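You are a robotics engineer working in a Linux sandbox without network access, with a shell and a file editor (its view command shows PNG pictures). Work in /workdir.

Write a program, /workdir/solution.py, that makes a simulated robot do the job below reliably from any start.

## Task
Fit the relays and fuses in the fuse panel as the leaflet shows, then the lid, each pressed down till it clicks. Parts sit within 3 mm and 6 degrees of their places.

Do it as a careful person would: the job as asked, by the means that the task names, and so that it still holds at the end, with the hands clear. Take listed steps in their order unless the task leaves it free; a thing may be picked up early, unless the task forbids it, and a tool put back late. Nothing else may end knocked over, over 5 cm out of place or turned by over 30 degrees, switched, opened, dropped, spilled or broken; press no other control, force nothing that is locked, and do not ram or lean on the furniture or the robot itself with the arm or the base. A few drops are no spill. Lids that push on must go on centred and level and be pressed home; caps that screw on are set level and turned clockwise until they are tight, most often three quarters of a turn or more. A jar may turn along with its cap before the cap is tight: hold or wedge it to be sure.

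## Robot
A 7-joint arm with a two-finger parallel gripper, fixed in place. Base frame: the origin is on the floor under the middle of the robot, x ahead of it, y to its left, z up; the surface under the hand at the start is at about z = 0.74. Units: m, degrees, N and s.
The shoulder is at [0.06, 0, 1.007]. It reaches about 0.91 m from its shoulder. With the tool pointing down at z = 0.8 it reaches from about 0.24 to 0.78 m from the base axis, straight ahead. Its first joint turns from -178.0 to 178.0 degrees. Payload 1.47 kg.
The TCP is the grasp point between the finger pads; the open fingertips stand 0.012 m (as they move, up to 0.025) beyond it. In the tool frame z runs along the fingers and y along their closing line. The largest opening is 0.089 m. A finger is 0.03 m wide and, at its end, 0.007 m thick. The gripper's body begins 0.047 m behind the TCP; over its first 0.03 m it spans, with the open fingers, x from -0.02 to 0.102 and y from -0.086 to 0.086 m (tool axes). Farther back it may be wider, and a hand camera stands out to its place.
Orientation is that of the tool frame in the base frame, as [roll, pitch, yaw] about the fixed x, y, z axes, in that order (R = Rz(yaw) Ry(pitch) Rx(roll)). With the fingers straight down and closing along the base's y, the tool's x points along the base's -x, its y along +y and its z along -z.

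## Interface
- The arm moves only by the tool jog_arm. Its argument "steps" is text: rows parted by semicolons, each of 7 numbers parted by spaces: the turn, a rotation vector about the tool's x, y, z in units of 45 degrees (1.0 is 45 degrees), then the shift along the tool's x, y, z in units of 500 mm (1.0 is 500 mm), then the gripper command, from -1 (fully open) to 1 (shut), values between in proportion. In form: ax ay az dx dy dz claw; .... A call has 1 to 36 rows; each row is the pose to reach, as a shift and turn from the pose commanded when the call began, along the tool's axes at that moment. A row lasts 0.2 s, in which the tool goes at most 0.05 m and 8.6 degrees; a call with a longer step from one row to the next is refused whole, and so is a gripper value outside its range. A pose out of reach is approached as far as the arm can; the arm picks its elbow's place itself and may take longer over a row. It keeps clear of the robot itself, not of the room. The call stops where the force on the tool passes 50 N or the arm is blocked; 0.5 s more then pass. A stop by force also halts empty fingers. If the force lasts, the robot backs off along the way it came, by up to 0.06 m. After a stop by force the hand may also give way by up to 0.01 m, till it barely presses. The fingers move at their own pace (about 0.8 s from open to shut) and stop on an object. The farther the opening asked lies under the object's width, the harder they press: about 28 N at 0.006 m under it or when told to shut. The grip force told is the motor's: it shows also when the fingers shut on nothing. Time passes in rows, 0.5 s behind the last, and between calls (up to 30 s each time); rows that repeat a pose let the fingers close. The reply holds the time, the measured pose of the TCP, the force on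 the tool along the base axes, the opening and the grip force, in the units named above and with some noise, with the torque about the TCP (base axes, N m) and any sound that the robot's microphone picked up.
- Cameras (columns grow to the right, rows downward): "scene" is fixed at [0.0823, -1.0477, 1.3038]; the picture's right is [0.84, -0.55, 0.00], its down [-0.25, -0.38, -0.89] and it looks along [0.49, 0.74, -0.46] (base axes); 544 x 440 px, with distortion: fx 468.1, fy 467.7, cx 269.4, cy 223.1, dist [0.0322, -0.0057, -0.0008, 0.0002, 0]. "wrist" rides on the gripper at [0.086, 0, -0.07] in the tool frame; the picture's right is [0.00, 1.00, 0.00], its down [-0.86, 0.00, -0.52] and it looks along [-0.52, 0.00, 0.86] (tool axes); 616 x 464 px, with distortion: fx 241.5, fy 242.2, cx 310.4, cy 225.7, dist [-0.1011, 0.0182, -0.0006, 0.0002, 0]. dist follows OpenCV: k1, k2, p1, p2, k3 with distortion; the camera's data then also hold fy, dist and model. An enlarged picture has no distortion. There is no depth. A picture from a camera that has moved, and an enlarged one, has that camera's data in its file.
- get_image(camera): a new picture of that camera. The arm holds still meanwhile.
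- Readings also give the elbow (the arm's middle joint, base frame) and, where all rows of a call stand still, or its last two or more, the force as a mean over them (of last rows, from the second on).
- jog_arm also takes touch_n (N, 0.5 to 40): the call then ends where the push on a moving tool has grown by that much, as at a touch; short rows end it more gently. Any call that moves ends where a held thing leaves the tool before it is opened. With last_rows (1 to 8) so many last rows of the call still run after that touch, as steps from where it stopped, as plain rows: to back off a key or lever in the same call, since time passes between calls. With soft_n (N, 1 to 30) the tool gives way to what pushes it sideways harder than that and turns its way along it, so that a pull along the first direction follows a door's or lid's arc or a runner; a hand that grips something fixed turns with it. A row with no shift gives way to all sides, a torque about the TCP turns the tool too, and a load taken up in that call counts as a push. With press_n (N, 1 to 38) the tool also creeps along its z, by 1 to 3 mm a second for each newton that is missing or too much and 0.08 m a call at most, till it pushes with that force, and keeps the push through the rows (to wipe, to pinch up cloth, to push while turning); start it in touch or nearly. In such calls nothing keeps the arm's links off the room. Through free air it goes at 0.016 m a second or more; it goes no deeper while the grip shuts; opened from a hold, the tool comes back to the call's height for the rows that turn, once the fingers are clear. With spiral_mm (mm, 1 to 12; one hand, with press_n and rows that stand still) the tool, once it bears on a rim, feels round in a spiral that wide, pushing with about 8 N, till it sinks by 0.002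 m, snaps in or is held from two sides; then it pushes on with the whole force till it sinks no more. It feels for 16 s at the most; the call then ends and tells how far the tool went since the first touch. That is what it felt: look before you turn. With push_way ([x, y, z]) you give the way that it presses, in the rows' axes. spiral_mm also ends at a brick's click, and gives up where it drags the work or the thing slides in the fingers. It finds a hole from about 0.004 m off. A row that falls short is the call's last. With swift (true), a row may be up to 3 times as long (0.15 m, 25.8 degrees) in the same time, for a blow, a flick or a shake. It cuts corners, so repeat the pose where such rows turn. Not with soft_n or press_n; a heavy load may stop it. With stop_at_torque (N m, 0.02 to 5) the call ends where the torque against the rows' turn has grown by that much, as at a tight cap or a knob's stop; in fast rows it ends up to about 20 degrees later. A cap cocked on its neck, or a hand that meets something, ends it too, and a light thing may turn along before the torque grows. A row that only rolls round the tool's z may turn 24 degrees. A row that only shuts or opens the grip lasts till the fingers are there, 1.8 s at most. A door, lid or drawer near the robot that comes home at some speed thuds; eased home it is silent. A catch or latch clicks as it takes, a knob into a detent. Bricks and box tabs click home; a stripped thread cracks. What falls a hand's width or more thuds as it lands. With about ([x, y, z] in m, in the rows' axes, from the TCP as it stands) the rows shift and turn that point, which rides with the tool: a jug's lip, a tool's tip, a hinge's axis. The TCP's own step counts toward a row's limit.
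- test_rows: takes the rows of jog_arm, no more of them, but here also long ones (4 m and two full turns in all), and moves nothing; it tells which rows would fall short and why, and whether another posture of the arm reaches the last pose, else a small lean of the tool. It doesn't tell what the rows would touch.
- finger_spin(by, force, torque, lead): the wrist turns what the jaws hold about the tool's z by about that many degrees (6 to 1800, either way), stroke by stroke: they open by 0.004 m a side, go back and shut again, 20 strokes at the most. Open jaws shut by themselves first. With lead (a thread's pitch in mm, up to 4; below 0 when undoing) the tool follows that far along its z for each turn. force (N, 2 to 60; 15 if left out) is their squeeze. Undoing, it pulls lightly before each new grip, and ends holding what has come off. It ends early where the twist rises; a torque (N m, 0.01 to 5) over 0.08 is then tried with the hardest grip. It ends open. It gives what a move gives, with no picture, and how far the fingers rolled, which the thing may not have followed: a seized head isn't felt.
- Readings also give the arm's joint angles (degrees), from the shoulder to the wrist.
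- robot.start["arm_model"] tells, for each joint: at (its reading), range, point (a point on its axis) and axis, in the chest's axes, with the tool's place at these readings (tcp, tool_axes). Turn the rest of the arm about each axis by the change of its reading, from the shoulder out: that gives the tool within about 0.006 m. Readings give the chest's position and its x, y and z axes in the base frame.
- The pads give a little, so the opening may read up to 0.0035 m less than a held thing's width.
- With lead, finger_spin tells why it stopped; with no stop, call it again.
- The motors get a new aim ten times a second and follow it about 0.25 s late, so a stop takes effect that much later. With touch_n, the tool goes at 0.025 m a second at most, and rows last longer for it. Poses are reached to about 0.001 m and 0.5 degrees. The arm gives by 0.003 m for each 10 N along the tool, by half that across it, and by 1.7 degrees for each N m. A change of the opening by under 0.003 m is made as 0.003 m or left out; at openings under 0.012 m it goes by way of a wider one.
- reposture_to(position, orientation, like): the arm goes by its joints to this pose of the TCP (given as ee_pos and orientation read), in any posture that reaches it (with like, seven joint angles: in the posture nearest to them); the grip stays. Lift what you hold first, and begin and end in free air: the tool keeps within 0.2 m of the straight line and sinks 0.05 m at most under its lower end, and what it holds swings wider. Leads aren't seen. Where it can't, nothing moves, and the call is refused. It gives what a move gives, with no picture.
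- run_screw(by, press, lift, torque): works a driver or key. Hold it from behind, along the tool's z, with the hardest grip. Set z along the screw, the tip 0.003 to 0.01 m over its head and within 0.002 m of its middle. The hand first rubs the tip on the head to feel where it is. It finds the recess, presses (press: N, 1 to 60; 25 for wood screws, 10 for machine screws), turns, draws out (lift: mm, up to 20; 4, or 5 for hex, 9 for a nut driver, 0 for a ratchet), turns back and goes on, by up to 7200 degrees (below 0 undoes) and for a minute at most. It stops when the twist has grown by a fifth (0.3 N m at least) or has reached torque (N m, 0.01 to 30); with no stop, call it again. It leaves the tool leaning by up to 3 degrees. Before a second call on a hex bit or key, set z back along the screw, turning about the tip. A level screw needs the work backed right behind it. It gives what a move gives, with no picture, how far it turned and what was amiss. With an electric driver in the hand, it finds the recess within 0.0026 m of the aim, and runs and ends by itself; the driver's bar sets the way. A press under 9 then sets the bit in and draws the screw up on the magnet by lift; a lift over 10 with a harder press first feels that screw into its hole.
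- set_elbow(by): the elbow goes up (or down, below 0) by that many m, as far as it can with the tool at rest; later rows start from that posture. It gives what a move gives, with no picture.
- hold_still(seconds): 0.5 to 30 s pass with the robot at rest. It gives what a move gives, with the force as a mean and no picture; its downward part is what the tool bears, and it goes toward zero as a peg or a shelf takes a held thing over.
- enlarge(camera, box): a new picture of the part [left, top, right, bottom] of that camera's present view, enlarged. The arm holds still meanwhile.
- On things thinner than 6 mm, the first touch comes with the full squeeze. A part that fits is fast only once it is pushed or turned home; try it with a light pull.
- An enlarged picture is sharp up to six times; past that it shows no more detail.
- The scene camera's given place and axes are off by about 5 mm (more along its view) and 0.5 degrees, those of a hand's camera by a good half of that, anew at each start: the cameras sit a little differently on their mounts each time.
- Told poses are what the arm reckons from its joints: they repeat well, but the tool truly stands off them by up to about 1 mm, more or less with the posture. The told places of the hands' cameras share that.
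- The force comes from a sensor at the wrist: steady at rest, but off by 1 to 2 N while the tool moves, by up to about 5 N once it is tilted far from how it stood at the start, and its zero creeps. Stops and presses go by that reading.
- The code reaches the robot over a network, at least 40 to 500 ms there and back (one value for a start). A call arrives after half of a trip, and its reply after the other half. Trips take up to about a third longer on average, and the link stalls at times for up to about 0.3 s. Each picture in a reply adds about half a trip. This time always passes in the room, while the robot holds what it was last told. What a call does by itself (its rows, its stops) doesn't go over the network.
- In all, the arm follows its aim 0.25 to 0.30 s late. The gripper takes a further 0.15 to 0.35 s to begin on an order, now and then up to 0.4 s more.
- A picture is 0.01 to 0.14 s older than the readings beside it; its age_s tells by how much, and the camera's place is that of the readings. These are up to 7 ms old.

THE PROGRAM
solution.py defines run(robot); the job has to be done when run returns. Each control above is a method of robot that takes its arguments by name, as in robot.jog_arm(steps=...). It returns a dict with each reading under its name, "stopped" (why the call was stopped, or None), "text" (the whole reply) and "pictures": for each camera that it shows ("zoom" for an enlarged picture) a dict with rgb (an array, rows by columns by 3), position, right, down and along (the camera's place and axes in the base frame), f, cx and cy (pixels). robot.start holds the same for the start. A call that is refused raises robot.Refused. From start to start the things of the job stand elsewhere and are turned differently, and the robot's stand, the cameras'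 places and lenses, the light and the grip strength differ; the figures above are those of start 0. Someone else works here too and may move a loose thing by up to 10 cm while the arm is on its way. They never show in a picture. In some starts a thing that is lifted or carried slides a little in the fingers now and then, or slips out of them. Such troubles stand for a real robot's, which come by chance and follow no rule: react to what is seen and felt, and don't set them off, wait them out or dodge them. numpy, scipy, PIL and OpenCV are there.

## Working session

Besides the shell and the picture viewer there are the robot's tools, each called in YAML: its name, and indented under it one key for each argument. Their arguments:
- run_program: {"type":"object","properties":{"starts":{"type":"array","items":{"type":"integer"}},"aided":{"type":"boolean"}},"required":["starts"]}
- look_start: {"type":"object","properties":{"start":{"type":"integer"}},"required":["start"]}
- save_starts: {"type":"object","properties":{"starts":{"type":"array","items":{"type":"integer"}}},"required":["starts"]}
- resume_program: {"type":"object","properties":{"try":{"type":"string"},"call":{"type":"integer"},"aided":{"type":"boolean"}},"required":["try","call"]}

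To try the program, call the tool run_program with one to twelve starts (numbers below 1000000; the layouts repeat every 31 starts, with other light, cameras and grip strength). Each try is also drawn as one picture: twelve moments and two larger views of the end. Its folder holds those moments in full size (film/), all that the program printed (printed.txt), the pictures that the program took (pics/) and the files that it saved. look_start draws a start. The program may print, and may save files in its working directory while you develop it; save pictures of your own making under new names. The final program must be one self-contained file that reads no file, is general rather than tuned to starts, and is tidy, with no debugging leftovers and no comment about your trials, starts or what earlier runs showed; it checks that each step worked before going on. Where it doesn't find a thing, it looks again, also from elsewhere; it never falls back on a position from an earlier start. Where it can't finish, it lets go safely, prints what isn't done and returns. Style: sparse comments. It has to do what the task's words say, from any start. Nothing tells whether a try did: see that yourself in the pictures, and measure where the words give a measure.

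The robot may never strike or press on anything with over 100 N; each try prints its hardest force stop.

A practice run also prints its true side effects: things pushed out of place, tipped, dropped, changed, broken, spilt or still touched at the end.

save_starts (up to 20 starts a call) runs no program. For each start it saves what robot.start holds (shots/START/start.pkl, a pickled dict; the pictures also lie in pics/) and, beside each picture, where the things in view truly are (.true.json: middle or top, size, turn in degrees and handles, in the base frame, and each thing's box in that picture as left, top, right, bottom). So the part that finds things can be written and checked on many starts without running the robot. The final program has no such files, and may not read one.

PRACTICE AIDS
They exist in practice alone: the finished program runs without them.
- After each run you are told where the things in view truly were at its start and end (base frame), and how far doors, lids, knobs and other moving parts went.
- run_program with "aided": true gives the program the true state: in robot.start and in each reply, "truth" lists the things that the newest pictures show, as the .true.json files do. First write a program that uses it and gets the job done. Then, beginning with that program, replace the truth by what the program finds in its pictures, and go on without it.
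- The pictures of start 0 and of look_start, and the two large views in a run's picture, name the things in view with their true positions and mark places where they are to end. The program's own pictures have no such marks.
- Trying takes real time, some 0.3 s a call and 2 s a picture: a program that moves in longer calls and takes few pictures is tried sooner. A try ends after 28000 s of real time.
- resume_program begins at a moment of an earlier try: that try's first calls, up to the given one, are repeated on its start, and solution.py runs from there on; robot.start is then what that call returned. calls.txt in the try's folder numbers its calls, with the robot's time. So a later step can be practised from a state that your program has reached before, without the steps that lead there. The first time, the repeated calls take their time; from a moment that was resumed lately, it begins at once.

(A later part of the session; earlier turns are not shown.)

```bash
cd /workdir && cat src/c_things.py src/d_room.py src/e_arm.py
```

```text
# ------------------------------------------------------------------ things
# A part's frame: origin under its body, z up, x along its slots.

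TABLE = 0.74
HALF_TURN = turn(EZ, 180)
TINTS = {"yellow": (0.5, 0.3, -0.8), "orange": (0.7, -0.1, -0.6), "red": (0.8, -0.4, -0.4),
         "green": (-0.6, 0.8, -0.2), "blue": (-0.6, -0.2, 0.8), "purple": (0.0, -0.8, 0.5),
         "black": DARK, "white": EITHER, "flasher": EITHER, "fuse": EITHER, "relay": EITHER}
HUES = {"red": 0, "orange": 23, "yellow": 49, "green": 135, "blue": 222, "purple": 265}
FUSES = ("yellow", "orange", "red", "green", "blue", "fuse")
FUSE_BLADE, RELAY_BLADE = 12.5, 11.0


def blades(xs, ys, width, length):
    return [Block((x - width / 2, x + width / 2), (y - 0.5, y + 0.5), (-length, 0), radius=0.3, trim=1.3, step=1.0)
            for x in xs for y in ys]


def part_shape(kind):
    tint = np.array(TINTS[kind])
    if kind in FUSES:
        return [Block((-14, 14), (-4, 4), (0, 20), tint, 0.7),
                Block((-14.5, 14.5), (-4.6, 4.6), (19, 22), tint, 0.3, floor=False), *blades((-8, 8), (0,), 8, FUSE_BLADE)]
    pins = blades((-6, 6), (-8, 8), 6.3, RELAY_BLADE)
    if kind == "flasher":
        return [Block((-14, 14), (-14, 14), (0, 6), DARK, 0.8), Can(13.5, (6, 32.3), 2.0), *pins]
    return [Block((-14, 14), (-14, 14), (0, 27.3), tint, 1.6), *pins]


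SHAPES = {kind: part_shape(kind) for kind in TINTS}


def name_of(kind):
    return kind if kind == "lid" else kind + (" fuse" if kind in FUSES else " relay")


class Part:
    """`floor` is the height that the fingertips feel for beside it, `seat` its height over its socket when home."""

    floor, seat, radius = TABLE, 0.0, 0.05

    def __init__(self, kind, place):
        self.kind, self.name, self.place, self.shape = kind, name_of(kind), place, SHAPES[kind]
        self.fuse = kind in FUSES
        self.sockets = FUSE_SOCKETS if self.fuse else RELAY_SOCKETS
        self.blade = (FUSE_BLADE if self.fuse else RELAY_BLADE) * MM
        self.height = (22 if self.fuse else 32 if kind == "flasher" else 27) * MM
        self.half = np.array((14.5, 4.5) if self.fuse else (14, 14)) * MM
        self.pivot = self.height / 2 * EZ
        (a, b), (c, d) = self.half / MM, (12, 0.5) if self.fuse else (9.2, 8.5)
        self.ranges = [((-a, a), (-b, b), (0, self.height / MM)), ((-c, c), (-d, d), (-self.blade / MM, 0))]
        self.corners = np.array([corner for box in self.ranges for corner in itertools.product(*box)]) * MM

    @property
    def middle(self):
        return apply(self.place, self.pivot)

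    @property
    def upright(self):
        return self.place[2, 2] > 0.97

    @property
    def lying(self):
        return max(abs(self.place[2, 1]), 0 if self.fuse else abs(self.place[2, 0])) > 0.99

    @property
    def level(self):
        """How low the fingertips may go beside it."""
        bottom = apply(self.place, self.corners[:8])[:, 2].min()
        return TABLE if bottom < TABLE + 3 * MM else bottom + 2 * MM

    def laid(self, spot, yaw, roll=0):
        """Its pose on its side on the table, with its top toward `yaw`."""
        place = turn(EZ, yaw + 90) @ turn(EX, 90) @ turn(EZ, roll) @ shift(z=-self.height / 2)
        return shift(spot[0], spot[1], TABLE + self.half[1]) @ place


# The panel's frame: origin in the middle of its deck, x from the fuses to the relays.
DECK_HEIGHT, RACK_HEIGHT, RIM_HEIGHT = 35 * MM, 16 * MM, 5 * MM
FUSE_SOCKETS = [shift(-24 * MM, (88 - 22 * k) * MM) for k in range(9)]
RELAY_SOCKETS = [shift(27 * MM, (82 - 41 * k) * MM) for k in range(5)]
RACK_SLOTS = ([shift(-35 * MM, (72 - 36 * k) * MM) for k in range(5)]
              + [shift(35 * MM, (54 - 36 * k) * MM) for k in range(4)])
RACK_PAIRS = [shift(0, 60 * k * MM) for k in range(-2, 3)]

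# The leaflet's steps: the kind of part and its socket, counted from the left.
STEPS = [("black", 0), ("black", 2), ("flasher", 4), ("purple", 3), ("white", 1), ("yellow", 1), ("yellow", 4),
         ("yellow", 7), ("green", 3), ("green", 6), ("orange", 2), ("orange", 8), ("red", 5), ("blue", 0)]


def slots(places, length, offsets=(0,)):
    return [Patch((x - length / 2, x + length / 2), (y + d - 1.33, y + d + 1.33), 0, DARK)
            for x, y in (p[:2, 3] / MM for p in places) for d in offsets]


STRIPS = [Patch((x - 5, x + 5), (-105, 105), 0.3, BRIGHT) for x in (-49.5, 3.5)]
PANEL = STRIPS + slots(FUSE_SOCKETS, 26.3) + slots(RELAY_SOCKETS, 20.9, (-8, 8))
FUSE_RACK = [Patch((-60.2, 60.2), (-95.5, 95.5), 0, EITHER, weight=0.3)] + slots(RACK_SLOTS, 26.3)
RELAY_RACK = [Patch((-25, 25), (-145.5, 145.5), 0, EITHER, weight=0.3)] + slots(RACK_PAIRS, 20.9, (-8, 8))
LID = [Block((-59.5, 59.5), (-113.5, 113.5), (0, 60), step=4, weight=0.3),
       Block((-7, 7), (-30, 30), (60, 74), DARK, 1.5)]
LEAFLET = [Patch((0, 297), (-210, 210), 0, BRIGHT, step=5)]
RIMS = [Block(*ranges, (0, 4.5))
        for places, a, b in ((FUSE_SOCKETS, 15.5, 5.5), (RELAY_SOCKETS, 15, 15))
        for x, y in (p[:2, 3] / MM for p in places)
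        for ranges in (((x - a - 2, x + a + 2), (y - b - 2, y - b)), ((x - a - 2, x + a + 2), (y + b, y + b + 2)),
                       ((x - a - 2, x - a), (y - b, y + b)), ((x + a, x + a + 2), (y - b, y + b)))]


class Lid:
    kind = name = "lid"
    shape, sockets = LID, [np.eye(4)]
    ranges = [((-59.5, 59.5), (-113.5, 113.5), (0, 60)), ((-7, 7), (-30, 30), (60, 74))]
    height, pivot = 74 * MM, 67 * MM * EZ
    floor, seat, radius = TABLE + 60 * MM, -15 * MM, 0.14

    def __init__(self, place):
        self.place = place


def fingertip(width):
    """How far the fingertips stand beyond the TCP at this opening."""
    return np.interp(width / MM, [0, 15, 29, 45, 60, 70, 80, 89], [24.9, 25.5, 25.3, 24, 21.6, 19.3, 16, 12]) * MM


def hand_ranges(width):
    """The hand as boxes in the tool frame, in mm: pads first, the camera last."""
    w, tip = width / 2 / MM, fingertip(width) / MM
    link = min(w + 52, 87)
    return [((-15, 15), (w, w + 7), (tip - 45, tip)), ((-15, 15), (-w - 7, -w), (tip - 45, tip)),
            ((-9, 9), (w + 7, w + 14), (tip - 45, tip - 13)), ((-9, 9), (-w - 14, -w - 7), (tip - 45, tip - 13)),
            ((-15, 15), (w, w + 22), (tip - 60, tip - 40)), ((-15, 15), (-w - 22, -w), (tip - 60, tip - 40)),
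            ((-15, 15), (-link, link), (-85, tip - 55)), ((-27, 27), (-52, 52), (-80, -42)),
            ((-37, 37), (-52, 52), (-225, -80)), ((-57, -30), (-17, 17), (-130, -81)),
            ((30, 85), (-8, 8), (-128, -88)), ((72, 108), (-15, 15), (-107, -61))]


# -------------------------------------------------------------------- room

CRUISE = 0.092


def boxes(place, ranges):
    """Rows of centre, half sizes and axes, for boxes given by their ranges in mm."""
    ranges = np.array(ranges, float) * MM
    axes = np.tile(place[:3, :3].T.ravel(), (len(ranges), 1))
    return np.c_[apply(place, ranges.mean(2)), (ranges[:, :, 1] - ranges[:, :, 0]) / 2, axes]


def separation(a, b, near=0.03):
    """For each box of a, a lower bound of its distance to the boxes of b; it is tight up to `near`."""
    between = b[None, :, :3] - a[:, None, :3]
    rough = (np.linalg.norm(between, axis=2) - np.linalg.norm(a[:, 3:6], axis=1)[:, None]
             - np.linalg.norm(b[:, 3:6], axis=1))
    i, j = np.nonzero(rough < near)
    u, v = a[i, 6:].reshape(-1, 3, 3), b[j, 6:].reshape(-1, 3, 3)
    crossed = np.cross(u[:, :, None], v[:, None]).reshape(-1, 9, 3)
    ways = np.concatenate([u, v, crossed], 1)
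    ways = ways / np.maximum(np.linalg.norm(ways, axis=2, keepdims=True), 1e-3)
    spans = sum(np.abs(ways @ axes.transpose(0, 2, 1)) @ half[:, :, None]
                for axes, half in ((u, a[i, 3:6]), (v, b[j, 3:6])))
    rough[i, j] = (np.abs(ways @ between[i, j][:, :, None]) - spans).max((1, 2), initial=-1)
    return rough.min(1, initial=1.0)


def lowest(rows):
    return rows[:, 2] - (np.abs(rows[:, 8::3]) * rows[:, 3:6]).sum(1)


def link(a, b, radius):
    way = unit(b - a)
    side = unit(np.cross(way, EZ + 0.01 * EX))
    return np.r_[(a + b) / 2, np.linalg.norm(b - a) / 2 + radius / 2, radius, radius, way, side, np.cross(way, side)]


CABLE = np.array([(56, -60, -22), (100, -60, -25), (148, -108, -28), (163, -260, -28), (225, -332, -28),
                  (600, -335, -28)]) * MM
RANGES = {"panel": [((-60, 60), (-114, 114), (-35, -11)), ((-56, 56), (-110, 110), (-12, 0)),
                    ((-42, 44), (-100, 100), (0, 5)), ((-14, 14), (-134, 134), (-35, -24))],
          "fuse rack": [((-60.2, 60.2), (-95.5, 95.5), (-16, 0))],
          "relay rack": [((-25, 25), (-145.5, 145.5), (-16, 0))],
          "leaflet": [((-5, 302), (-215, 215), (-130, 4))],
          "lid": Lid.ranges}


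class Room:
    """What is known to stand on the table: poses of the large things, loose parts and seated parts."""

    def __init__(self):
        self.things, self.parts, self.seated = {}, [], []

    def add(self, thing):
        if thing.kind == "lid":
            self.things["lid"] = thing.place
        else:
            self.parts.append(thing)

    def remove(self, thing):
        self.things.pop(thing.kind, None)
        self.parts = [part for part in self.parts if part is not thing]

    def large_boxes(self, *without):
        rows = [boxes(place, RANGES[name]) for name, place in self.things.items() if name not in without]
        if "panel" in self.things:
            cable = apply(self.things["panel"], CABLE)
            rows.append([link(a, b, 7 * MM) for a, b in zip(cable, cable[1:])])
        return np.concatenate([np.zeros((0, 15))] + rows)

    def small_boxes(self, *without):
        rows = [boxes(part.place, part.ranges) for part in self.parts + self.seated if part not in without]
        return np.concatenate([np.zeros((0, 15))] + rows)

    def boxes(self, *without):
        return np.r_[self.large_boxes(*without), self.small_boxes(*without)]


def clearance(tool, width, obstacles, load=None):
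    """The room round the hand and its load; the fingertips may be down at the table."""
    hand = boxes(tool, hand_ranges(width))
    body = hand if load is None else np.r_[hand, boxes(tool @ load[0], load[1])]
    return min(separation(body, obstacles).min(), lowest(hand[4:]).min() - TABLE)


def lifted(tool, load=None):
    """The same pose, raised till the hand and its load pass over the things on the table."""
    body = boxes(tool, hand_ranges(0.03))
    if load is not None:
        body = np.r_[body, boxes(tool @ load[0], load[1])]
    return shift(z=max(TABLE + CRUISE - lowest(body).min(), 0)) @ tool


# --------------------------------------------------------------------- arm

OPEN = 0.089


class Failed(Exception):
    """A step did not work."""


class Misfit(Failed):
    """A thing did not go in."""


def straight(start, goal, step=0.03):
    distance, angle = gap(start, goal)
    count = int(np.ceil(max(distance / step, angle / 7, 1)))
    return [blend(start, goal, k / count) for k in range(1, count + 1)]


class Arm:
    def __init__(self, robot, room):
        self.robot, self.room = robot, room
        self.lens = robot.start["pictures"]["wrist"]
        self.load = None
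        self.kinematics = Kinematics(robot.start)
        self.mount = np.eye(4)
        self.opening = OPEN
        self.clicked = False
        self.slack = np.zeros(3)
        self.unreached = []
        self.note(robot.start)

    def note(self, reply):
        self.tool = pose(reply["ee_pos"], Rotation.from_euler("xyz", reply["orientation"], degrees=True).as_matrix())
        self.joints = np.radians(reply["joint angles"])
        self.force = np.array(reply.get("mean force", reply["ft_force"]), float)
        self.width, self.squeeze = reply["width"], reply["grip_force"]
        self.stopped, self.text = reply["stopped"], reply["text"]
        self.clicked |= any(sound in self.text.lower() for sound in ("snap", "click"))
        trace_reply(self, reply)  # DEV

    @property
    def gripping(self):
        return self.squeeze > 4 and self.width > self.opening + 0.5 * MM

    def follow(self, path, **options):
        """One call through these poses, each a row."""
        claw = np.clip(1 - 2 * self.opening / OPEN, -1, 1)
        back = inverse(self.tool)
        rows = [[*np.degrees(rotvec(step[:3, :3])) / 45, *step[:3, 3] / 0.5, claw] for step in (back @ p for p in path)]
        steps = ";".join(" ".join(f"{v:.6f}" for v in row) for row in rows)
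        self.note(self.robot.jog_arm(steps=steps, **options))

    def along(self, path, **options):
        """Through all these poses; tells whether it ran to its end."""
        for first in range(0, len(path), 22):
            self.follow(path[first:first + 22], **options)
            if self.stopped:
                return False
        return True

    def move(self, goal, step=0.03, rest=1, **options):
        return self.along(straight(self.tool, goal, step) + [goal] * rest, **options)

    def settle(self, goal):
        """A short move, made good once if it ends off."""
        self.move(goal, 0.01)
        distance, angle = gap(self.tool, goal)
        if distance > 0.8 * MM or angle > 0.6:
            self.move(goal, 0.01)

    def rise(self, height, step=0.03):
        return self.move(shift(z=height) @ self.tool, step)

    def feel(self, way, force=2.5, step=2 * MM):
        """Move along `way` till something is touched; tells whether it was."""
        return not self.move(shift(*way) @ self.tool, step, rest=0, touch_n=force)

    def press(self, limit, zero, floor=TABLE):
        """Pushes down till a click, the force limit or the floor height; `zero` is the force read when free.

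        A push makes the arm give outward, so each step steers against that.
        """
        spot = self.tool[:2, 3]
        outward = unit(spot - self.kinematics.shoulder[:2])
        for _ in range(26):
            force, before = self.force - zero, self.tool[:3, 3]
            if force[2] > limit or before[2] < floor or self.clicked:
                break
            side = 0.12 * MM * force[:2] + 0.5 * (spot - before[:2]) - 0.4 * MM * outward * (force[2] > 2)
            step = np.r_[np.clip(side, -1.5 * MM, 1.5 * MM), -2.2 * MM]
            self.follow([shift(*step) @ self.tool] * 2)
            self.slack = (self.slack + before + step - self.tool[:3, 3]) * (not self.stopped)
            if self.stopped:
                break

    def ease(self, height=0):
        """Takes the push off, and rises by so much more."""
        slack, self.slack = self.slack, np.zeros(3)
        if slack.any() or height:
            free = shift(*-slack) @ self.tool
            self.along(straight(self.tool, free, 0.01) + straight(free, shift(z=height) @ free, 0.01))

    def grip(self, opening):
        self.opening = opening
        self.follow([self.tool])

    def open(self):
        if self.opening < OPEN:
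            self.grip(OPEN)

    def pause(self):
        self.note(self.robot.hold_still(seconds=0.5))

    def reposture(self, goal, joints):
        angles = Rotation.from_matrix(goal[:3, :3]).as_euler("xyz", degrees=True)
        self.note(self.robot.reposture_to(position=goal[:3, 3].tolist(), orientation=angles.tolist(),
                                          like=np.degrees(joints).tolist()))

    def posture(self, goal, obstacles=None, spare=0):
        """The nearest joint angles for a pose that keep the forearm clear and `spare` degrees of room; or None."""
        if any(distance < 0.01 and angle < 5 for distance, angle in (gap(goal, other) for other in self.unreached)):
            return None
        found = [q for q in self.kinematics.postures(goal) if self.kinematics.room(q) > spare]
        for q in sorted(found, key=lambda q: np.abs(q - self.joints).max() + 10 * (self.kinematics.room(q) < 15)):
            if obstacles is None or self.arm_clearance(q, obstacles) > 5 * MM:
                return q
        return None

    def strain(self, goal):
        """How far the joints have to turn to reach a pose, and how near to their ends they come."""
        joints = self.posture(goal)
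        return np.abs(joints - self.joints).max() + 0.1 * max(25 - self.kinematics.room(joints), 0)

    def arm_clearance(self, joints, obstacles):
        points = self.kinematics.forward(joints)[1]
        links = np.array([link(points[3], points[5], 0.055), link(points[5], points[6], 0.04)])
        return min(separation(links, obstacles).min(), lowest(links[:1]).min() - TABLE)

    def lifted(self, tool):
        return lifted(tool, self.load)

    def route(self, stops, obstacles):
        """Poses that lead from posture to posture, or None if something is in the way."""
        path = [self.lifted(self.kinematics.forward(stops[0])[0])]
        for a, b in zip(stops, stops[1:]):
            count = int(np.ceil(np.degrees(np.abs(b - a).max()) / 1.5)) + 1
            last = None
            for q in np.linspace(a, b, count + 1)[1:]:
                tool = self.lifted(self.kinematics.forward(q)[0])
                distance, angle = gap(path[-1], tool)
                if last is not None and (distance > 0.035 or angle > 7):
                    path += straight(path[-1], last, 0.035)
                    if min(clearance(last, self.opening, obstacles, self.load), self.arm_clearance(q, obstacles)) < 4 * MM:
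                        return None
                last = tool
            path += straight(path[-1], last, 0.035)
        return path

    def travel(self, goal):
        """Up, across and down to a pose that is free from above."""
        obstacles = self.room.boxes()
        top = self.lifted(goal)
        if gap(self.lifted(self.tool), self.tool)[0] > 2 * MM:
            self.move(self.lifted(self.tool), rest=0)
            self.check()
        end = self.posture(top, obstacles)
        if end is None:
            raise Failed("a pose is out of reach")
        bearing = heading(goal[:3, 3] + self.tool[:3, 3])
        detour = self.posture(turn(EZ, bearing) @ tool_down((0.42, 0, TABLE + 0.2), 0))
        path = self.route([self.joints, end], obstacles)
        if path is None and detour is not None:
            path = self.route([self.joints, detour, end], obstacles)
        if path is None:
            self.unreached.append(top)
            raise Failed("the way is blocked")
        self.along(path[1:-1] + straight(path[-2], top, 0.04) + [top])
        self.check()
        drift = np.degrees(np.abs(self.joints - end).max())
        trace("travel", len(path), "drift", drift, np.degrees(self.joints))  # DEV
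        if drift > 25 or gap(self.tool, top)[0] > 4 * MM or gap(self.tool, top)[1] > 3:
            try:
                self.reposture(top, end)
            except self.robot.Refused:
                trace("reposture refused", show(inverse(top) @ self.tool))  # DEV
                pass
        if gap(self.tool, top)[0] > 4 * MM or gap(self.tool, top)[1] > 3:
            self.unreached.append(top)
            raise Failed("the arm found no way")
        if gap(top, goal)[0] > MM:
            self.descend(goal)

    def descend(self, goal):
        if not self.move(goal, 0.005, touch_n=6):
            self.unreached.append(self.lifted(goal))
            self.move(self.lifted(self.tool))
            raise Failed("something is in the way")

    def check(self):
        if self.stopped:
            raise Failed(self.stopped)

    def screened(self, picture):
        view = View(picture, self.mount)
        tool = view.told @ inverse(CAMERA)
        view.screens = [(tool, Block(*ranges, step=50)) for ranges in hand_ranges(self.width - 1.6 * MM)[:6]]
        view.screens += [(tool, Block(*hand_ranges(self.width)[7], step=50))]
        return view

    def look(self):
        return self.screened(self.robot.get_image(camera="wrist")["pictures"]["wrist"])

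    def zoom(self, point, radius):
        """An enlarged picture of what lies within `radius` of a point."""
        lens = View(self.lens, self.mount)
        lens.told = self.tool @ CAMERA
        ball = np.asarray(point) + radius * np.r_[np.eye(3), -np.eye(3)] @ lens.camera[:3, :3].T
        pixels = lens.project(ball)
        half = np.maximum((pixels.max(0) - pixels.min(0)) / lens.size, 1 / 6).max() * lens.size / 2
        half = np.minimum(half, lens.size / 2)
        middle = np.clip(lens.project(np.asarray(point)), half, lens.size - half)
        box = [int(round(v)) for v in (*(middle - half), *(middle + half))]
        return self.screened(self.robot.enlarge(camera="wrist", box=box)["pictures"]["zoom"])


def aimed(point, distance, yaw, lean, above=0):
    """The tool pose at which the camera sees a point from a distance, so many degrees above its axis."""
    tool = tool_down((0, 0, 0), yaw, lean)
    return shift(*(np.asarray(point) - apply(tool @ CAMERA @ turn(EX, above), (0, 0, distance)))) @ tool
```

```bash
cd /workdir && cat src/f_finding.py src/g_parts.py src/h_eyes.py
```

```text
# ----------------------------------------------------------------- finding

def screens_of(rows, margin=0.0):
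    """Boxes as things that hide what lies behind them."""
    return [(pose(row[:3], row[6:].reshape(3, 3).T), Block(*np.outer(row[3:6] / MM + margin, (-1, 1)), step=500))
            for row in rows]


class Plan:
    """A view laid flat on a level plane: rows run along x, columns along y."""

    CELL = 3 * MM

    def __init__(self, view, height):
        x, y = np.arange(0.15, 1.0, self.CELL), np.arange(-0.9, 0.9, self.CELL)
        self.points = np.stack(np.broadcast_arrays(x[:, None], y[None], height), -1)
        self.eye = view.camera[:3, 3]
        seen = apply(inverse(view.camera), self.points)
        pixels = view.pixels(seen)
        self.valid = view.inside(pixels, 2) & (seen[..., 2] > 0.55 * np.linalg.norm(seen, axis=2))
        self.valid &= ~self.covered(view.screens, 4)
        self.log = np.log(view.colours(pixels) + 8)

    def covered(self, screens, margin):
        """Which cells show these things, or lie within so many cells of that."""
        out = np.zeros(self.valid.shape, bool)
        rays = self.points[self.valid] - self.eye
        points = self.eye + rays * (TABLE - self.eye[2]) / rays[:, 2:]
        for place, solid in screens:
            back = inverse(place)
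            out[self.valid] |= solid.blocks(apply(back, self.eye), apply(back, points))
        return cv2.dilate(out.astype(np.uint8), np.ones((2 * margin + 1,) * 2)) > 0

    def match(self, tone, layers, yaws, count):
        """The poses at which a pattern, given as (x range, y range, value) in mm, agrees best with the plan."""
        image = self.log @ np.array(tone)
        image = np.where(self.valid, image, np.median(image[self.valid])).astype(np.float32)
        half = int(max(np.hypot(np.abs(x).max(), np.abs(y).max()) for x, y, _ in layers) * MM / self.CELL) + 1
        ticks = np.arange(-half, half + 1) * self.CELL / MM
        grid = np.stack(np.broadcast_arrays(ticks[:, None], ticks[None], 0), -1)
        best, turns = np.full(image.shape, -np.inf), np.zeros(image.shape)
        for yaw in yaws:
            u, v, _ = np.moveaxis(apply(turn(EZ, -yaw), grid), -1, 0)
            pattern, used = np.zeros(u.shape, np.float32), np.zeros(u.shape, np.float32)
            for x, y, value in layers:
                inside = (u > x[0]) & (u < x[1]) & (v > y[0]) & (v < y[1])
                pattern[inside], used[inside] = value, 1
            pattern = (pattern - pattern.sum() / used.sum()) * used
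            used /= used.sum()
            spread = np.sqrt(np.maximum(cv2.filter2D(image ** 2, -1, used) - cv2.filter2D(image, -1, used) ** 2, 0))
            score = cv2.filter2D(image, -1, pattern * used) / (spread + 0.05) / np.sqrt((pattern ** 2 * used).sum())
            turns[score > best] = yaw
            best = np.maximum(best, score)
        return [pose(self.points[at]) @ turn(EZ, turns[at])
                for _, at in peaks(best * self.valid, 0.03 / self.CELL, 0.3)[:count]]


def peaks(image, apart, least):
    """Local maxima with their indices, the highest first."""
    size = 2 * int(apart / 2) + 1
    image = image.astype(np.float32)
    tops = np.argwhere((image >= cv2.dilate(image, np.ones((size, size)))) & (image > least))
    found = []
    for at in sorted(map(tuple, tops), key=lambda at: -image[at]):
        if all(np.hypot(at[0] - b[0], at[1] - b[1]) > apart for _, b in found):
            found.append((float(image[at]), at))
    return found


def fit_level(view, shape, place, span=8, angles=(-3, 0, 3), height=0.001):
    """Fits a thing that stands level near a pose; gives the fit and the pose."""
    middle = place[:3, 3]
    guesses = [sweep(view, shape, about(middle, turn(EZ, a)) @ place, (EX, EY), span, max(span / 10, 1), 200)
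               for a in angles]
    place = max(guesses, key=lambda g: g[0])[1]
    fit = Fit(lambda x: [(view, shape, about(middle, slide(x)) @ place)], (0.003, 0.003, 0.04, height))
    return fit, about(middle, slide(fit.x)) @ place


def plain(x, y, value, margin=15):
    return [((-x - margin, x + margin), (-y - margin, y + margin), 0), ((-x, x), (-y, y), value)]


class Fixture:
    """How a large thing looks: a rough pattern of one tone at some height, and its edges."""

    def __init__(self, shape, pattern, tone, height, yaws, frames=(np.eye(4),), count=2, span=8):
        self.shape, self.pattern, self.tone, self.height = shape, pattern, tone, TABLE + height
        self.yaws, self.frames, self.count, self.span = yaws, frames, count, span

    def find(self, view, screens=()):
        """Fits, as (fit, pose), at the places where the pattern shows."""
        plan = Plan(view, self.height)
        plan.valid &= ~plan.covered(screens, 1)
        if plan.valid.sum() < 500:
            return []
        return [fit_level(view, self.shape, place @ frame, self.span)
                for place in plan.match(self.tone, self.pattern, self.yaws, self.count) for frame in self.frames]


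GREY, WOOD = (0.33, 0.34, 0.33), (2, 0, -2)
FIXTURES = {
    "panel": Fixture(PANEL, plain(56, 110, -1) + [((x - 5, x + 5), (-105, 105), 0.6) for x in (-49.5, 3.5)],
                     GREY, DECK_HEIGHT, range(0, 360, 5)),
    "fuse rack": Fixture(FUSE_RACK, plain(60, 95, 1), WOOD, RACK_HEIGHT, range(0, 180, 5), (np.eye(4), HALF_TURN)),
    "relay rack": Fixture(RELAY_RACK, plain(25, 145, 1), WOOD, RACK_HEIGHT, range(0, 180, 5)),
    "leaflet": Fixture(LEAFLET, [((-24, 21), (-250, 250), 0), ((0, 21), (-214, 214), 1)], GREY, 0,
                       range(-45, 46, 3), (turn(EY, -63),), span=20),
    "lid": Fixture(LID, plain(9, 32, -1), GREY, 68 * MM, range(0, 180, 6), (shift(z=-68 * MM),), count=4)}


def fit_free(view, shape, place):
    """Fits a level thing, allowing for a camera that is somewhat off."""
    place = fit_level(view, shape, place, 10, (-1.5, 0, 1.5), 0.004)[1]
    fit = Fit(lambda x: [(view, shape, place @ twist(x))], (0.003, 0.003, 0.004, 0.015, 0.015, 0.015))
    return fit, place @ twist(fit.x)


def calibrate(sightings):
    """The camera's true mount and the panel's pose, from views of the panel and its fitted poses."""
    marks = np.array([(x, y, 0) for x in (-45, 35) for y in (-90, 0, 90)]) * MM
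    first = sightings[0][1]
    start = pose((*first[:2, 3], TABLE + DECK_HEIGHT)) @ turn(EZ, heading(first[:3, 0]))
    spread = np.array([0.004] * 3 + [0.01] * 3 + [0.02, 0.02, 0.05, 0.0003])

    def misses(x):
        out = [x]
        x = x * spread
        for view, place in sightings:
            seen = apply(inverse(view.camera) @ place, marks)
            model = apply(inverse(view.told @ twist(x)) @ start @ slide(x[6:]), marks)
            out.append((model[:, :2] * seen[:, 2:] / model[:, 2:] - seen[:, :2]).ravel() / (0.6 * MM))
        return np.concatenate(out)

    best = least_squares(misses, np.zeros(10))
    trace("calibrate rms", 0.6 * np.sqrt(np.mean(best.fun[10:] ** 2)))  # DEV
    return twist(best.x * spread), start @ slide((best.x * spread)[6:])


# ------------------------------------------------------------- loose parts

def local_median(image, known, size):
    """The median round each cell, with unknown cells filled in from the known ones."""
    weight = known.astype(np.float32)[..., None]
    blurred = cv2.GaussianBlur(np.dstack([image * weight, weight]), (0, 0), size / 2)
    filled = np.where(known[..., None], image, blurred[..., :3] / (blurred[..., 3:] + 1e-9))
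    return cv2.medianBlur(np.clip((filled - 2) * 70, 0, 255).astype(np.uint8), size) / 70 + 2


def oddness(view, room):
    """How much each spot of the table and the racks differs from its surroundings, and how well it is seen."""
    plan = Plan(view, TABLE + RACK_HEIGHT)
    known = plan.valid & ~plan.covered(screens_of(room.large_boxes(), 2), 1)
    change = plan.log - local_median(plan.log, known, 31)
    for name in {"fuse rack", "relay rack"} & set(room.things):
        x, y, _ = np.abs(np.moveaxis(apply(inverse(room.things[name]), plan.points), -1, 0)) / MM
        top = (x < RANGES[name][0][0][1] - 3) & (y < RANGES[name][0][1][1] - 3) & plan.valid
        top &= ~plan.covered(screens_of(room.large_boxes(name)), 1)
        if top.any():
            change[top] = (cv2.medianBlur(plan.log, 3) - np.median(plan.log[top], axis=0))[top]
            known |= top
    light = change.mean(2)
    odd = np.minimum(np.abs(light) + 1.5 * np.linalg.norm(change - light[..., None], axis=2), 0.5)
    seen = cv2.GaussianBlur(known.astype(np.float32), (0, 0), 2.7)
    return cv2.GaussianBlur((odd * known).astype(np.float32), (0, 0), 2.7), seen, plan.points


def spots_to_see(views, room, least=0.07):
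    """Places where something small seems to lie, as (score, point), the plainest first."""
    odd, seen, points = zip(*(oddness(view, room) for view in views))
    score = sum(odd) / (sum(seen) + 0.25)
    clutter = cv2.medianBlur(np.clip(score * 400, 0, 255).astype(np.uint8), 41) / 400
    score -= 1.5 * clutter
    radius = np.linalg.norm(points[0][..., :2], axis=2)
    x, y, _ = np.abs(np.moveaxis(apply(inverse(room.things["panel"]), points[0]), -1, 0))
    score *= (radius > 0.25) * (radius < 0.95) * np.where((x < 0.34) & (y < 0.64), 1, 0.5)
    return [(value, points[0][at]) for value, at in peaks(score, 0.024 / Plan.CELL, least)]


def rest_poses(part, spot, room):
    """The ways a part can rest near a spot, as (pose, how far to search in mm)."""
    level, rolls = TABLE, (0,) if part.fuse else (0, 90)
    found = []
    for name, seats in (("fuse rack", RACK_SLOTS), ("relay rack", RACK_PAIRS)):
        rack = room.things[name]
        if part.fuse == (name == "fuse rack"):
            found += [(rack @ seat, 3) for seat in seats if np.linalg.norm((rack @ seat)[:2, 3] - spot[:2]) < 0.03]
        (_, x), (_, y), _ = RANGES[name][0]
        if np.all(np.abs(apply(inverse(rack), spot)[:2]) < np.array([x, y]) * MM):
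            level += RACK_HEIGHT
    found += [(shift(z=level - TABLE) @ part.laid(spot, yaw, roll), 15) for yaw in range(0, 360, 10) for roll in rolls]
    stances = [shift(z=part.height) @ turn(EX, 180)]
    if not part.fuse:
        stances.append(shift(z=part.blade))
    elif level > TABLE:
        stances.append(np.eye(4))
    found += [(shift(*spot[:2], level) @ turn(EZ, yaw) @ stance, 15) for yaw in range(0, 180, 10) for stance in stances]
    return found


def fit_part(view, part, place, tilt=0.004):
    """Fits a part near a pose; `tilt` is how far it may be off level."""
    middle = apply(place, (0, 0, part.height / 2))
    spread = (0.002, 0.002, 0.0003 + 0.02 * tilt, tilt, tilt, 0.08)
    fit = Fit(lambda x: [(view, part.shape, about(middle, twist(x)) @ place)], spread, (2.0, 1.3, 0.8, 0.5, 0.4))
    return fit, about(middle, twist(fit.x)) @ place


def likely_poses(view, part, poses):
    """Fits at the best of these poses, as (fit, pose); those with a short search are always tried."""
    guesses = [(*sweep(view, part.shape, place, (EX, EY), span, 1.5, 70), span) for place, span in poses]
    guesses.sort(key=lambda g: -g[0])
    return [fit_part(view, part, place) for rank, (_, place, span) in enumerate(guesses) if rank < 4 or span < 10]


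def body_colours(view, part, low, high):
    """The colours on those faces of a part that the camera sees, between two heights in mm."""
    a, b = 0.7 * part.half
    eye = apply(inverse(part.place), view.camera[:3, 3])
    ticks = np.linspace(-1, 1, 7)
    u, z = (v.ravel() for v in np.meshgrid(ticks, np.linspace(low, high, 7) * MM))
    if abs(eye[0]) / part.half[0] > abs(eye[1]) / part.half[1]:
        points = np.c_[0 * u + np.sign(eye[0]) * part.half[0], b * u, z]
    else:
        points = np.c_[a * u, 0 * u + np.sign(eye[1]) * part.half[1], z]
    return view.colours(view.project(apply(part.place, points))) + 2


def kind_of(view, part, grey):
    """The kind that a fitted shape has by its colours, and whether they suit that shape."""
    body, base = body_colours(view, part, 9, 19), body_colours(view, part, 1.5, 4.5)
    tint = np.median(body, axis=0) / grey
    hue = np.degrees(np.arctan2(3 ** 0.5 * (tint[1] - tint[2]), 2 * tint[0] - tint[1] - tint[2]))
    colour = min(HUES, key=lambda name: abs(wrap(hue - HUES[name])))
    saturation = np.ptp(tint) / tint.max()
    ring = view.colours(view.project([part.middle + apply(turn(EZ, a), 0.036 * EX) for a in range(0, 360, 6)]))
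    light = np.median(body.mean(1)) / np.sqrt(np.median(ring.mean(1)) * grey.mean())
    shine = np.percentile(body.mean(1), 80) / np.median(base.mean(1))
    view.features = hue % 360, saturation, light, shine  # DEV
    if part.fuse:
        return (colour, saturation > 0.2) if colour in FUSES else ("blue", False)
    if part.kind == "flasher":
        return "flasher", saturation < 0.35 and shine > 1.35
    if saturation > 0.3:
        return "purple", colour == "purple"
    return "white" if light > 1.0 else "black", shine < 1.5


def identify(view, spot, room, grey, expected=None):
    """The part that lies near a spot and its fit, or None."""
    found = []
    for family in ("fuse", "relay", "flasher"):
        blank = Part(family, None)
        poses = rest_poses(blank, spot, room)
        if expected is not None and expected.fuse == blank.fuse:
            poses.append((expected.place, 6))
        for fit, blank.place in likely_poses(view, blank, poses):
            kind, suits = kind_of(view, blank, grey)
            part = Part(kind, blank.place)
            fit, part.place = fit_part(view, part, part.place)
            on_edge = abs(part.place[2, 0]) > 0.7
            fit.features = view.features  # DEV
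            found.append((fit.evidence - 30 * (not suits) - 6 * on_edge, fit, part))
    found.sort(key=lambda f: -f[0])
    view.found = [(round(s), p.kind, round(f.support, 2), round(p.place[2, 2]), np.round(f.features, 2)) for s, f, p in found]  # DEV
    score, fit, part = found[0]
    return (part, fit) if score > 15 and fit.support > 0.6 else None


# ----------------------------------------------------------------- looking

OUTLOOKS = [[(0.6, 0), (0.6, -25), (0.6, -50), (0.6, 22), (0.6, 44)],
            [(0.5, 55), (0.5, 33), (0.5, 11), (0.5, -12), (0.5, -37), (0.5, -62)],
            [(0.7, -45), (0.7, -30), (0.66, -10), (0.66, 10), (0.7, 32)]]


class Eyes:
    """Finds the things of the job with the wrist camera."""

    def __init__(self, arm, room):
        self.arm, self.room = arm, room
        self.grey = np.ones(3)
        self.rounds = 0

    def overviews(self):
        """Pictures of the whole table, each time from other places."""
        arm, views = self.arm, []
        arm.open()
        for radius, bearing in OUTLOOKS[self.rounds % len(OUTLOOKS)]:
            try:
                arm.travel(aimed(apply(turn(EZ, bearing), (radius, 0, TABLE)), 0.42, bearing, 33))
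            except Failed:
                continue
            views.append(arm.look())
            keep("over", views[-1])  # DEV
        self.rounds += 1
        return views

    def go_over(self, point, distance=0.22, without=None, turned=0):
        """Brings the camera to where it has a free, slightly slanting view of a point."""
        arm = self.arm
        arm.open()
        obstacles = self.room.boxes()
        screens = screens_of(self.room.large_boxes(without))
        rim = point + np.array([(x, y, 0) for x in (-0.018, 0.018) for y in (-0.018, 0.018)])
        options = []
        for lean, swing in itertools.product((4, 14, 24, 38, 50, -8, -18), range(-120, 121, 30)):
            tool = aimed(point, distance, heading(point) + swing, lean, 10)
            hidden = sum(solid.blocks(*(apply(inverse(place), p) for p in ((tool @ CAMERA)[:3, 3], rim))).sum()
                         for place, solid in screens)
            options.append((abs(lean - 4) + 0.15 * abs(swing - turned) + 15 * hidden, arm.lifted(tool)))
        for _, tool in sorted(options, key=lambda option: option[0]):
            if clearance(tool, OPEN, obstacles) > 0.01 and arm.posture(tool, obstacles, 10) is not None:
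                return arm.travel(tool)
        raise Failed("there is no place to look from")

    def zoom(self, point, radius, without=None):
        """An enlarged picture, with what is known to hide things in it."""
        view = self.arm.zoom(point, radius)
        view.screens += screens_of(self.room.large_boxes(without, "panel"), -1)
        view.screens += [(part.place, part.shape[0]) for part in self.room.seated]
        if "panel" in self.room.things and without != "panel":
            view.screens += screens_of(boxes(self.room.things["panel"], RANGES["panel"][:2]), -1)
        return view

    def close_up(self, point, radius, distance=0.22, without=None, turned=0):
        self.go_over(point, distance, without, turned)
        return self.zoom(point, radius, without)

    def drift(self, view, name):
        """The move that brings the panel or the fuse rack to where this view shows it."""
        place = self.room.things[name]
        if name == "panel":
            view.screens += [(place, rim) for rim in RIMS]
        fit = Fit(lambda x: [(view, FIXTURES[name].shape, place @ slide(x))], (0.002, 0.002, 0.005, 0.0005))
        trace("drift", show(slide(fit.x)), fit.support, fit.seen)  # DEV
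        keep("drift", view, (name.upper().replace(" ", "_"), place @ slide(fit.x)))  # DEV
        return place @ slide(fit.x) @ inverse(place) if fit.support > 0.5 and fit.seen > 25 else np.eye(4)

    def recheck(self, thing):
        """Makes sure from here that a thing is still in its place, and refines that place."""
        view = self.zoom(apply(thing.place, thing.pivot), 0.8 * thing.radius, thing.kind)
        if thing.kind == "lid":
            fit, place = fit_level(view, LID, thing.place, 5, height=0.0003)
        else:
            fit, place = fit_part(view, thing, sweep(view, thing.shape, thing.place, (EX, EY), 5, 0.7)[1])
        distance, angle = gap(place, thing.place)
        trace("recheck", thing.name, fit.support, fit.evidence, show(inverse(thing.place) @ place), thing.kind == "lid" or (kind_of(view, Part(thing.kind, place), self.grey), np.round(view.features, 2)))  # DEV
        keep("recheck", view, (thing.kind, place))  # DEV
        if fit.support < 0.55 or distance > 5 * MM or angle > 8:
            raise Failed(f"the {thing.name} is not where it was")
        thing.place = place

    def confirm(self, name, place, turned=0):
        """Looks closely at a large thing; tells whether it is there."""
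        fixture = FIXTURES[name]
        middle = np.r_[place[:2, 3], fixture.height]
        view = self.close_up(middle, 0.15, 0.27, name, turned)
        fit, place = fit_level(view, fixture.shape, place, height=0.0003)
        trace("confirm", name, fit.support, fit.evidence, show(place))  # DEV
        keep("confirm", view, (name.upper().replace(" ", "_"), place))  # DEV
        if fit.support > 0.6 and fit.evidence > 30:
            self.room.things[name] = place
            return True
        return False

    def candidates(self, name, views):
        """Where a large thing may stand, the likeliest place first."""
        screens = screens_of(self.room.large_boxes(name), 4)
        fits = sorted((f for view in views for f in FIXTURES[name].find(view, screens)), key=lambda f: -f[0].evidence)
        places = []
        for fit, place in fits:
            if fit.support > 0.45 and all(np.dot(gap(place, other), (200, 0.1)) > 2 for other in places):
                places.append(place)
        return places[:4]

    def calibrate(self, place):
        """Finds the camera's mount from several views of the panel; tells whether the panel is there."""
        arm, sightings = self.arm, []
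        for yaw, lean, distance in ((0, 33, 0.42), (90, 30, 0.24), (0, 10, 0.2), (-90, 0, 0.2), (-150, 0, 0.22)):
            try:
                arm.travel(aimed(place[:3, 3], distance, yaw, lean))
            except Failed:
                continue
            view = arm.zoom(place[:3, 3], 0.12)
            fit, seen = fit_free(view, PANEL, place)
            trace("cal", fit.support, fit.seen)  # DEV
            keep("cal", view, ("PANEL", seen))  # DEV
            if fit.support > 0.7:
                sightings.append((view, seen))
            elif not sightings:
                break
        if len(sightings) >= 3:
            arm.mount, self.room.things["panel"] = calibrate(sightings)
            trace("mount", show(arm.mount), "panel", show(self.room.things["panel"]))  # DEV
        return len(sightings) >= 3

    def find_things(self, names):
        """Finds large things; gives the last overviews."""
        things = self.room.things
        for name in names:
            things.pop(name, None)
        for _ in OUTLOOKS:
            views = self.overviews()
            for name in [name for name in names if name not in things]:
                for view in views:
                    view.mount = self.arm.mount
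                for place in self.candidates(name, views):
                    if name == "leaflet":
                        things[name] = place
                    if name in things or (self.calibrate(place) if name == "panel" else self.confirm(name, place)):
                        break
                if "panel" in names and name == "panel" and name not in things:
                    break
            if all(name in things for name in names):
                return views
        raise Failed("not found: " + ", ".join(name for name in names if name not in things))

    def balance(self, views):
        """Takes the table's colour for grey."""
        plans = [Plan(view, TABLE) for view in views]
        screens = screens_of(self.room.large_boxes())
        cells = [plan.log[plan.valid & ~plan.covered(screens, 3) & (np.abs(plan.points[..., 1]) < 0.5)] for plan in plans]
        self.grey = np.exp(np.median(np.concatenate(cells), axis=0)) - 6

    def examine(self, spot, expected=None, turned=0):
        """The part at a spot, from a close look; or None."""
        view = self.close_up(spot, 0.05, turned=turned)
        found = identify(view, spot, self.room, self.grey, expected)
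        trace("examine", spot * 1e3, found and show(found[0].place), [f[:4] for f in view.found[:3]], view.found[0][4])  # DEV
        keep("examine", view, *([(found[0].kind, found[0].place)] if found else []), spot=spot, grey=self.grey, things=dict(self.room.things))  # DEV
        return found and found[0]

    def review(self, thing):
        """Looks closely where a thing should be and notes what is there; tells whether it was found."""
        room = self.room
        room.remove(thing)
        for turned in (0, 90):
            try:
                if thing.kind == "lid":
                    if self.confirm("lid", shift(z=TABLE - thing.place[2, 3]) @ thing.place, turned):
                        return True
                    continue
                part = self.examine(np.minimum(thing.middle, (1, 1, TABLE + 0.05)), thing, turned)
            except Failed:
                continue
            if part and all(np.linalg.norm(part.middle - other.middle) > 0.012 for other in room.parts):
                if part.upright and thing.upright and not part.fuse:
                    rolls = [part.place, part.place @ turn(EZ, 90)]
                    part.place = max(rolls, key=lambda place: abs(place[:3, 0] @ thing.place[:3, 0]))
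                room.parts.append(part)
                return part.kind == thing.kind
        return False

    def missing(self):
        """The kinds of parts whose places are not known."""
        kinds = [kind for kind, _ in STEPS]
        for part in self.room.parts + self.room.seated:
            if part.kind in kinds:
                kinds.remove(part.kind)
        return kinds

    def find_parts(self, views):
        """Looks closely at each spot that stands out in these overviews, till no part is missing."""
        room = self.room
        spots = [spot for _, spot in spots_to_see(views, room)]

        def near(part, spot, distance):
            return np.linalg.norm(part.middle[:2] - spot[:2]) < distance

        for part in [part for part in room.parts if not any(near(part, spot, 0.022) for spot in spots)]:
            self.review(part)
        for spot in spots[:32]:
            if not self.missing():
                break
            if any(near(part, spot, 0.022) for part in room.parts):
                continue
            try:
                part = self.examine(spot)
            except Failed:
                continue
            if part and not any(near(other, part.middle, 0.012) for other in room.parts):
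                room.parts.append(part)

    def search(self):
        self.find_parts(self.find_things(("lid",)))

    def survey(self):
        views = self.find_things(("leaflet", "panel", "fuse rack", "relay rack", "lid"))
        self.balance(views)
        self.find_parts(views)
```

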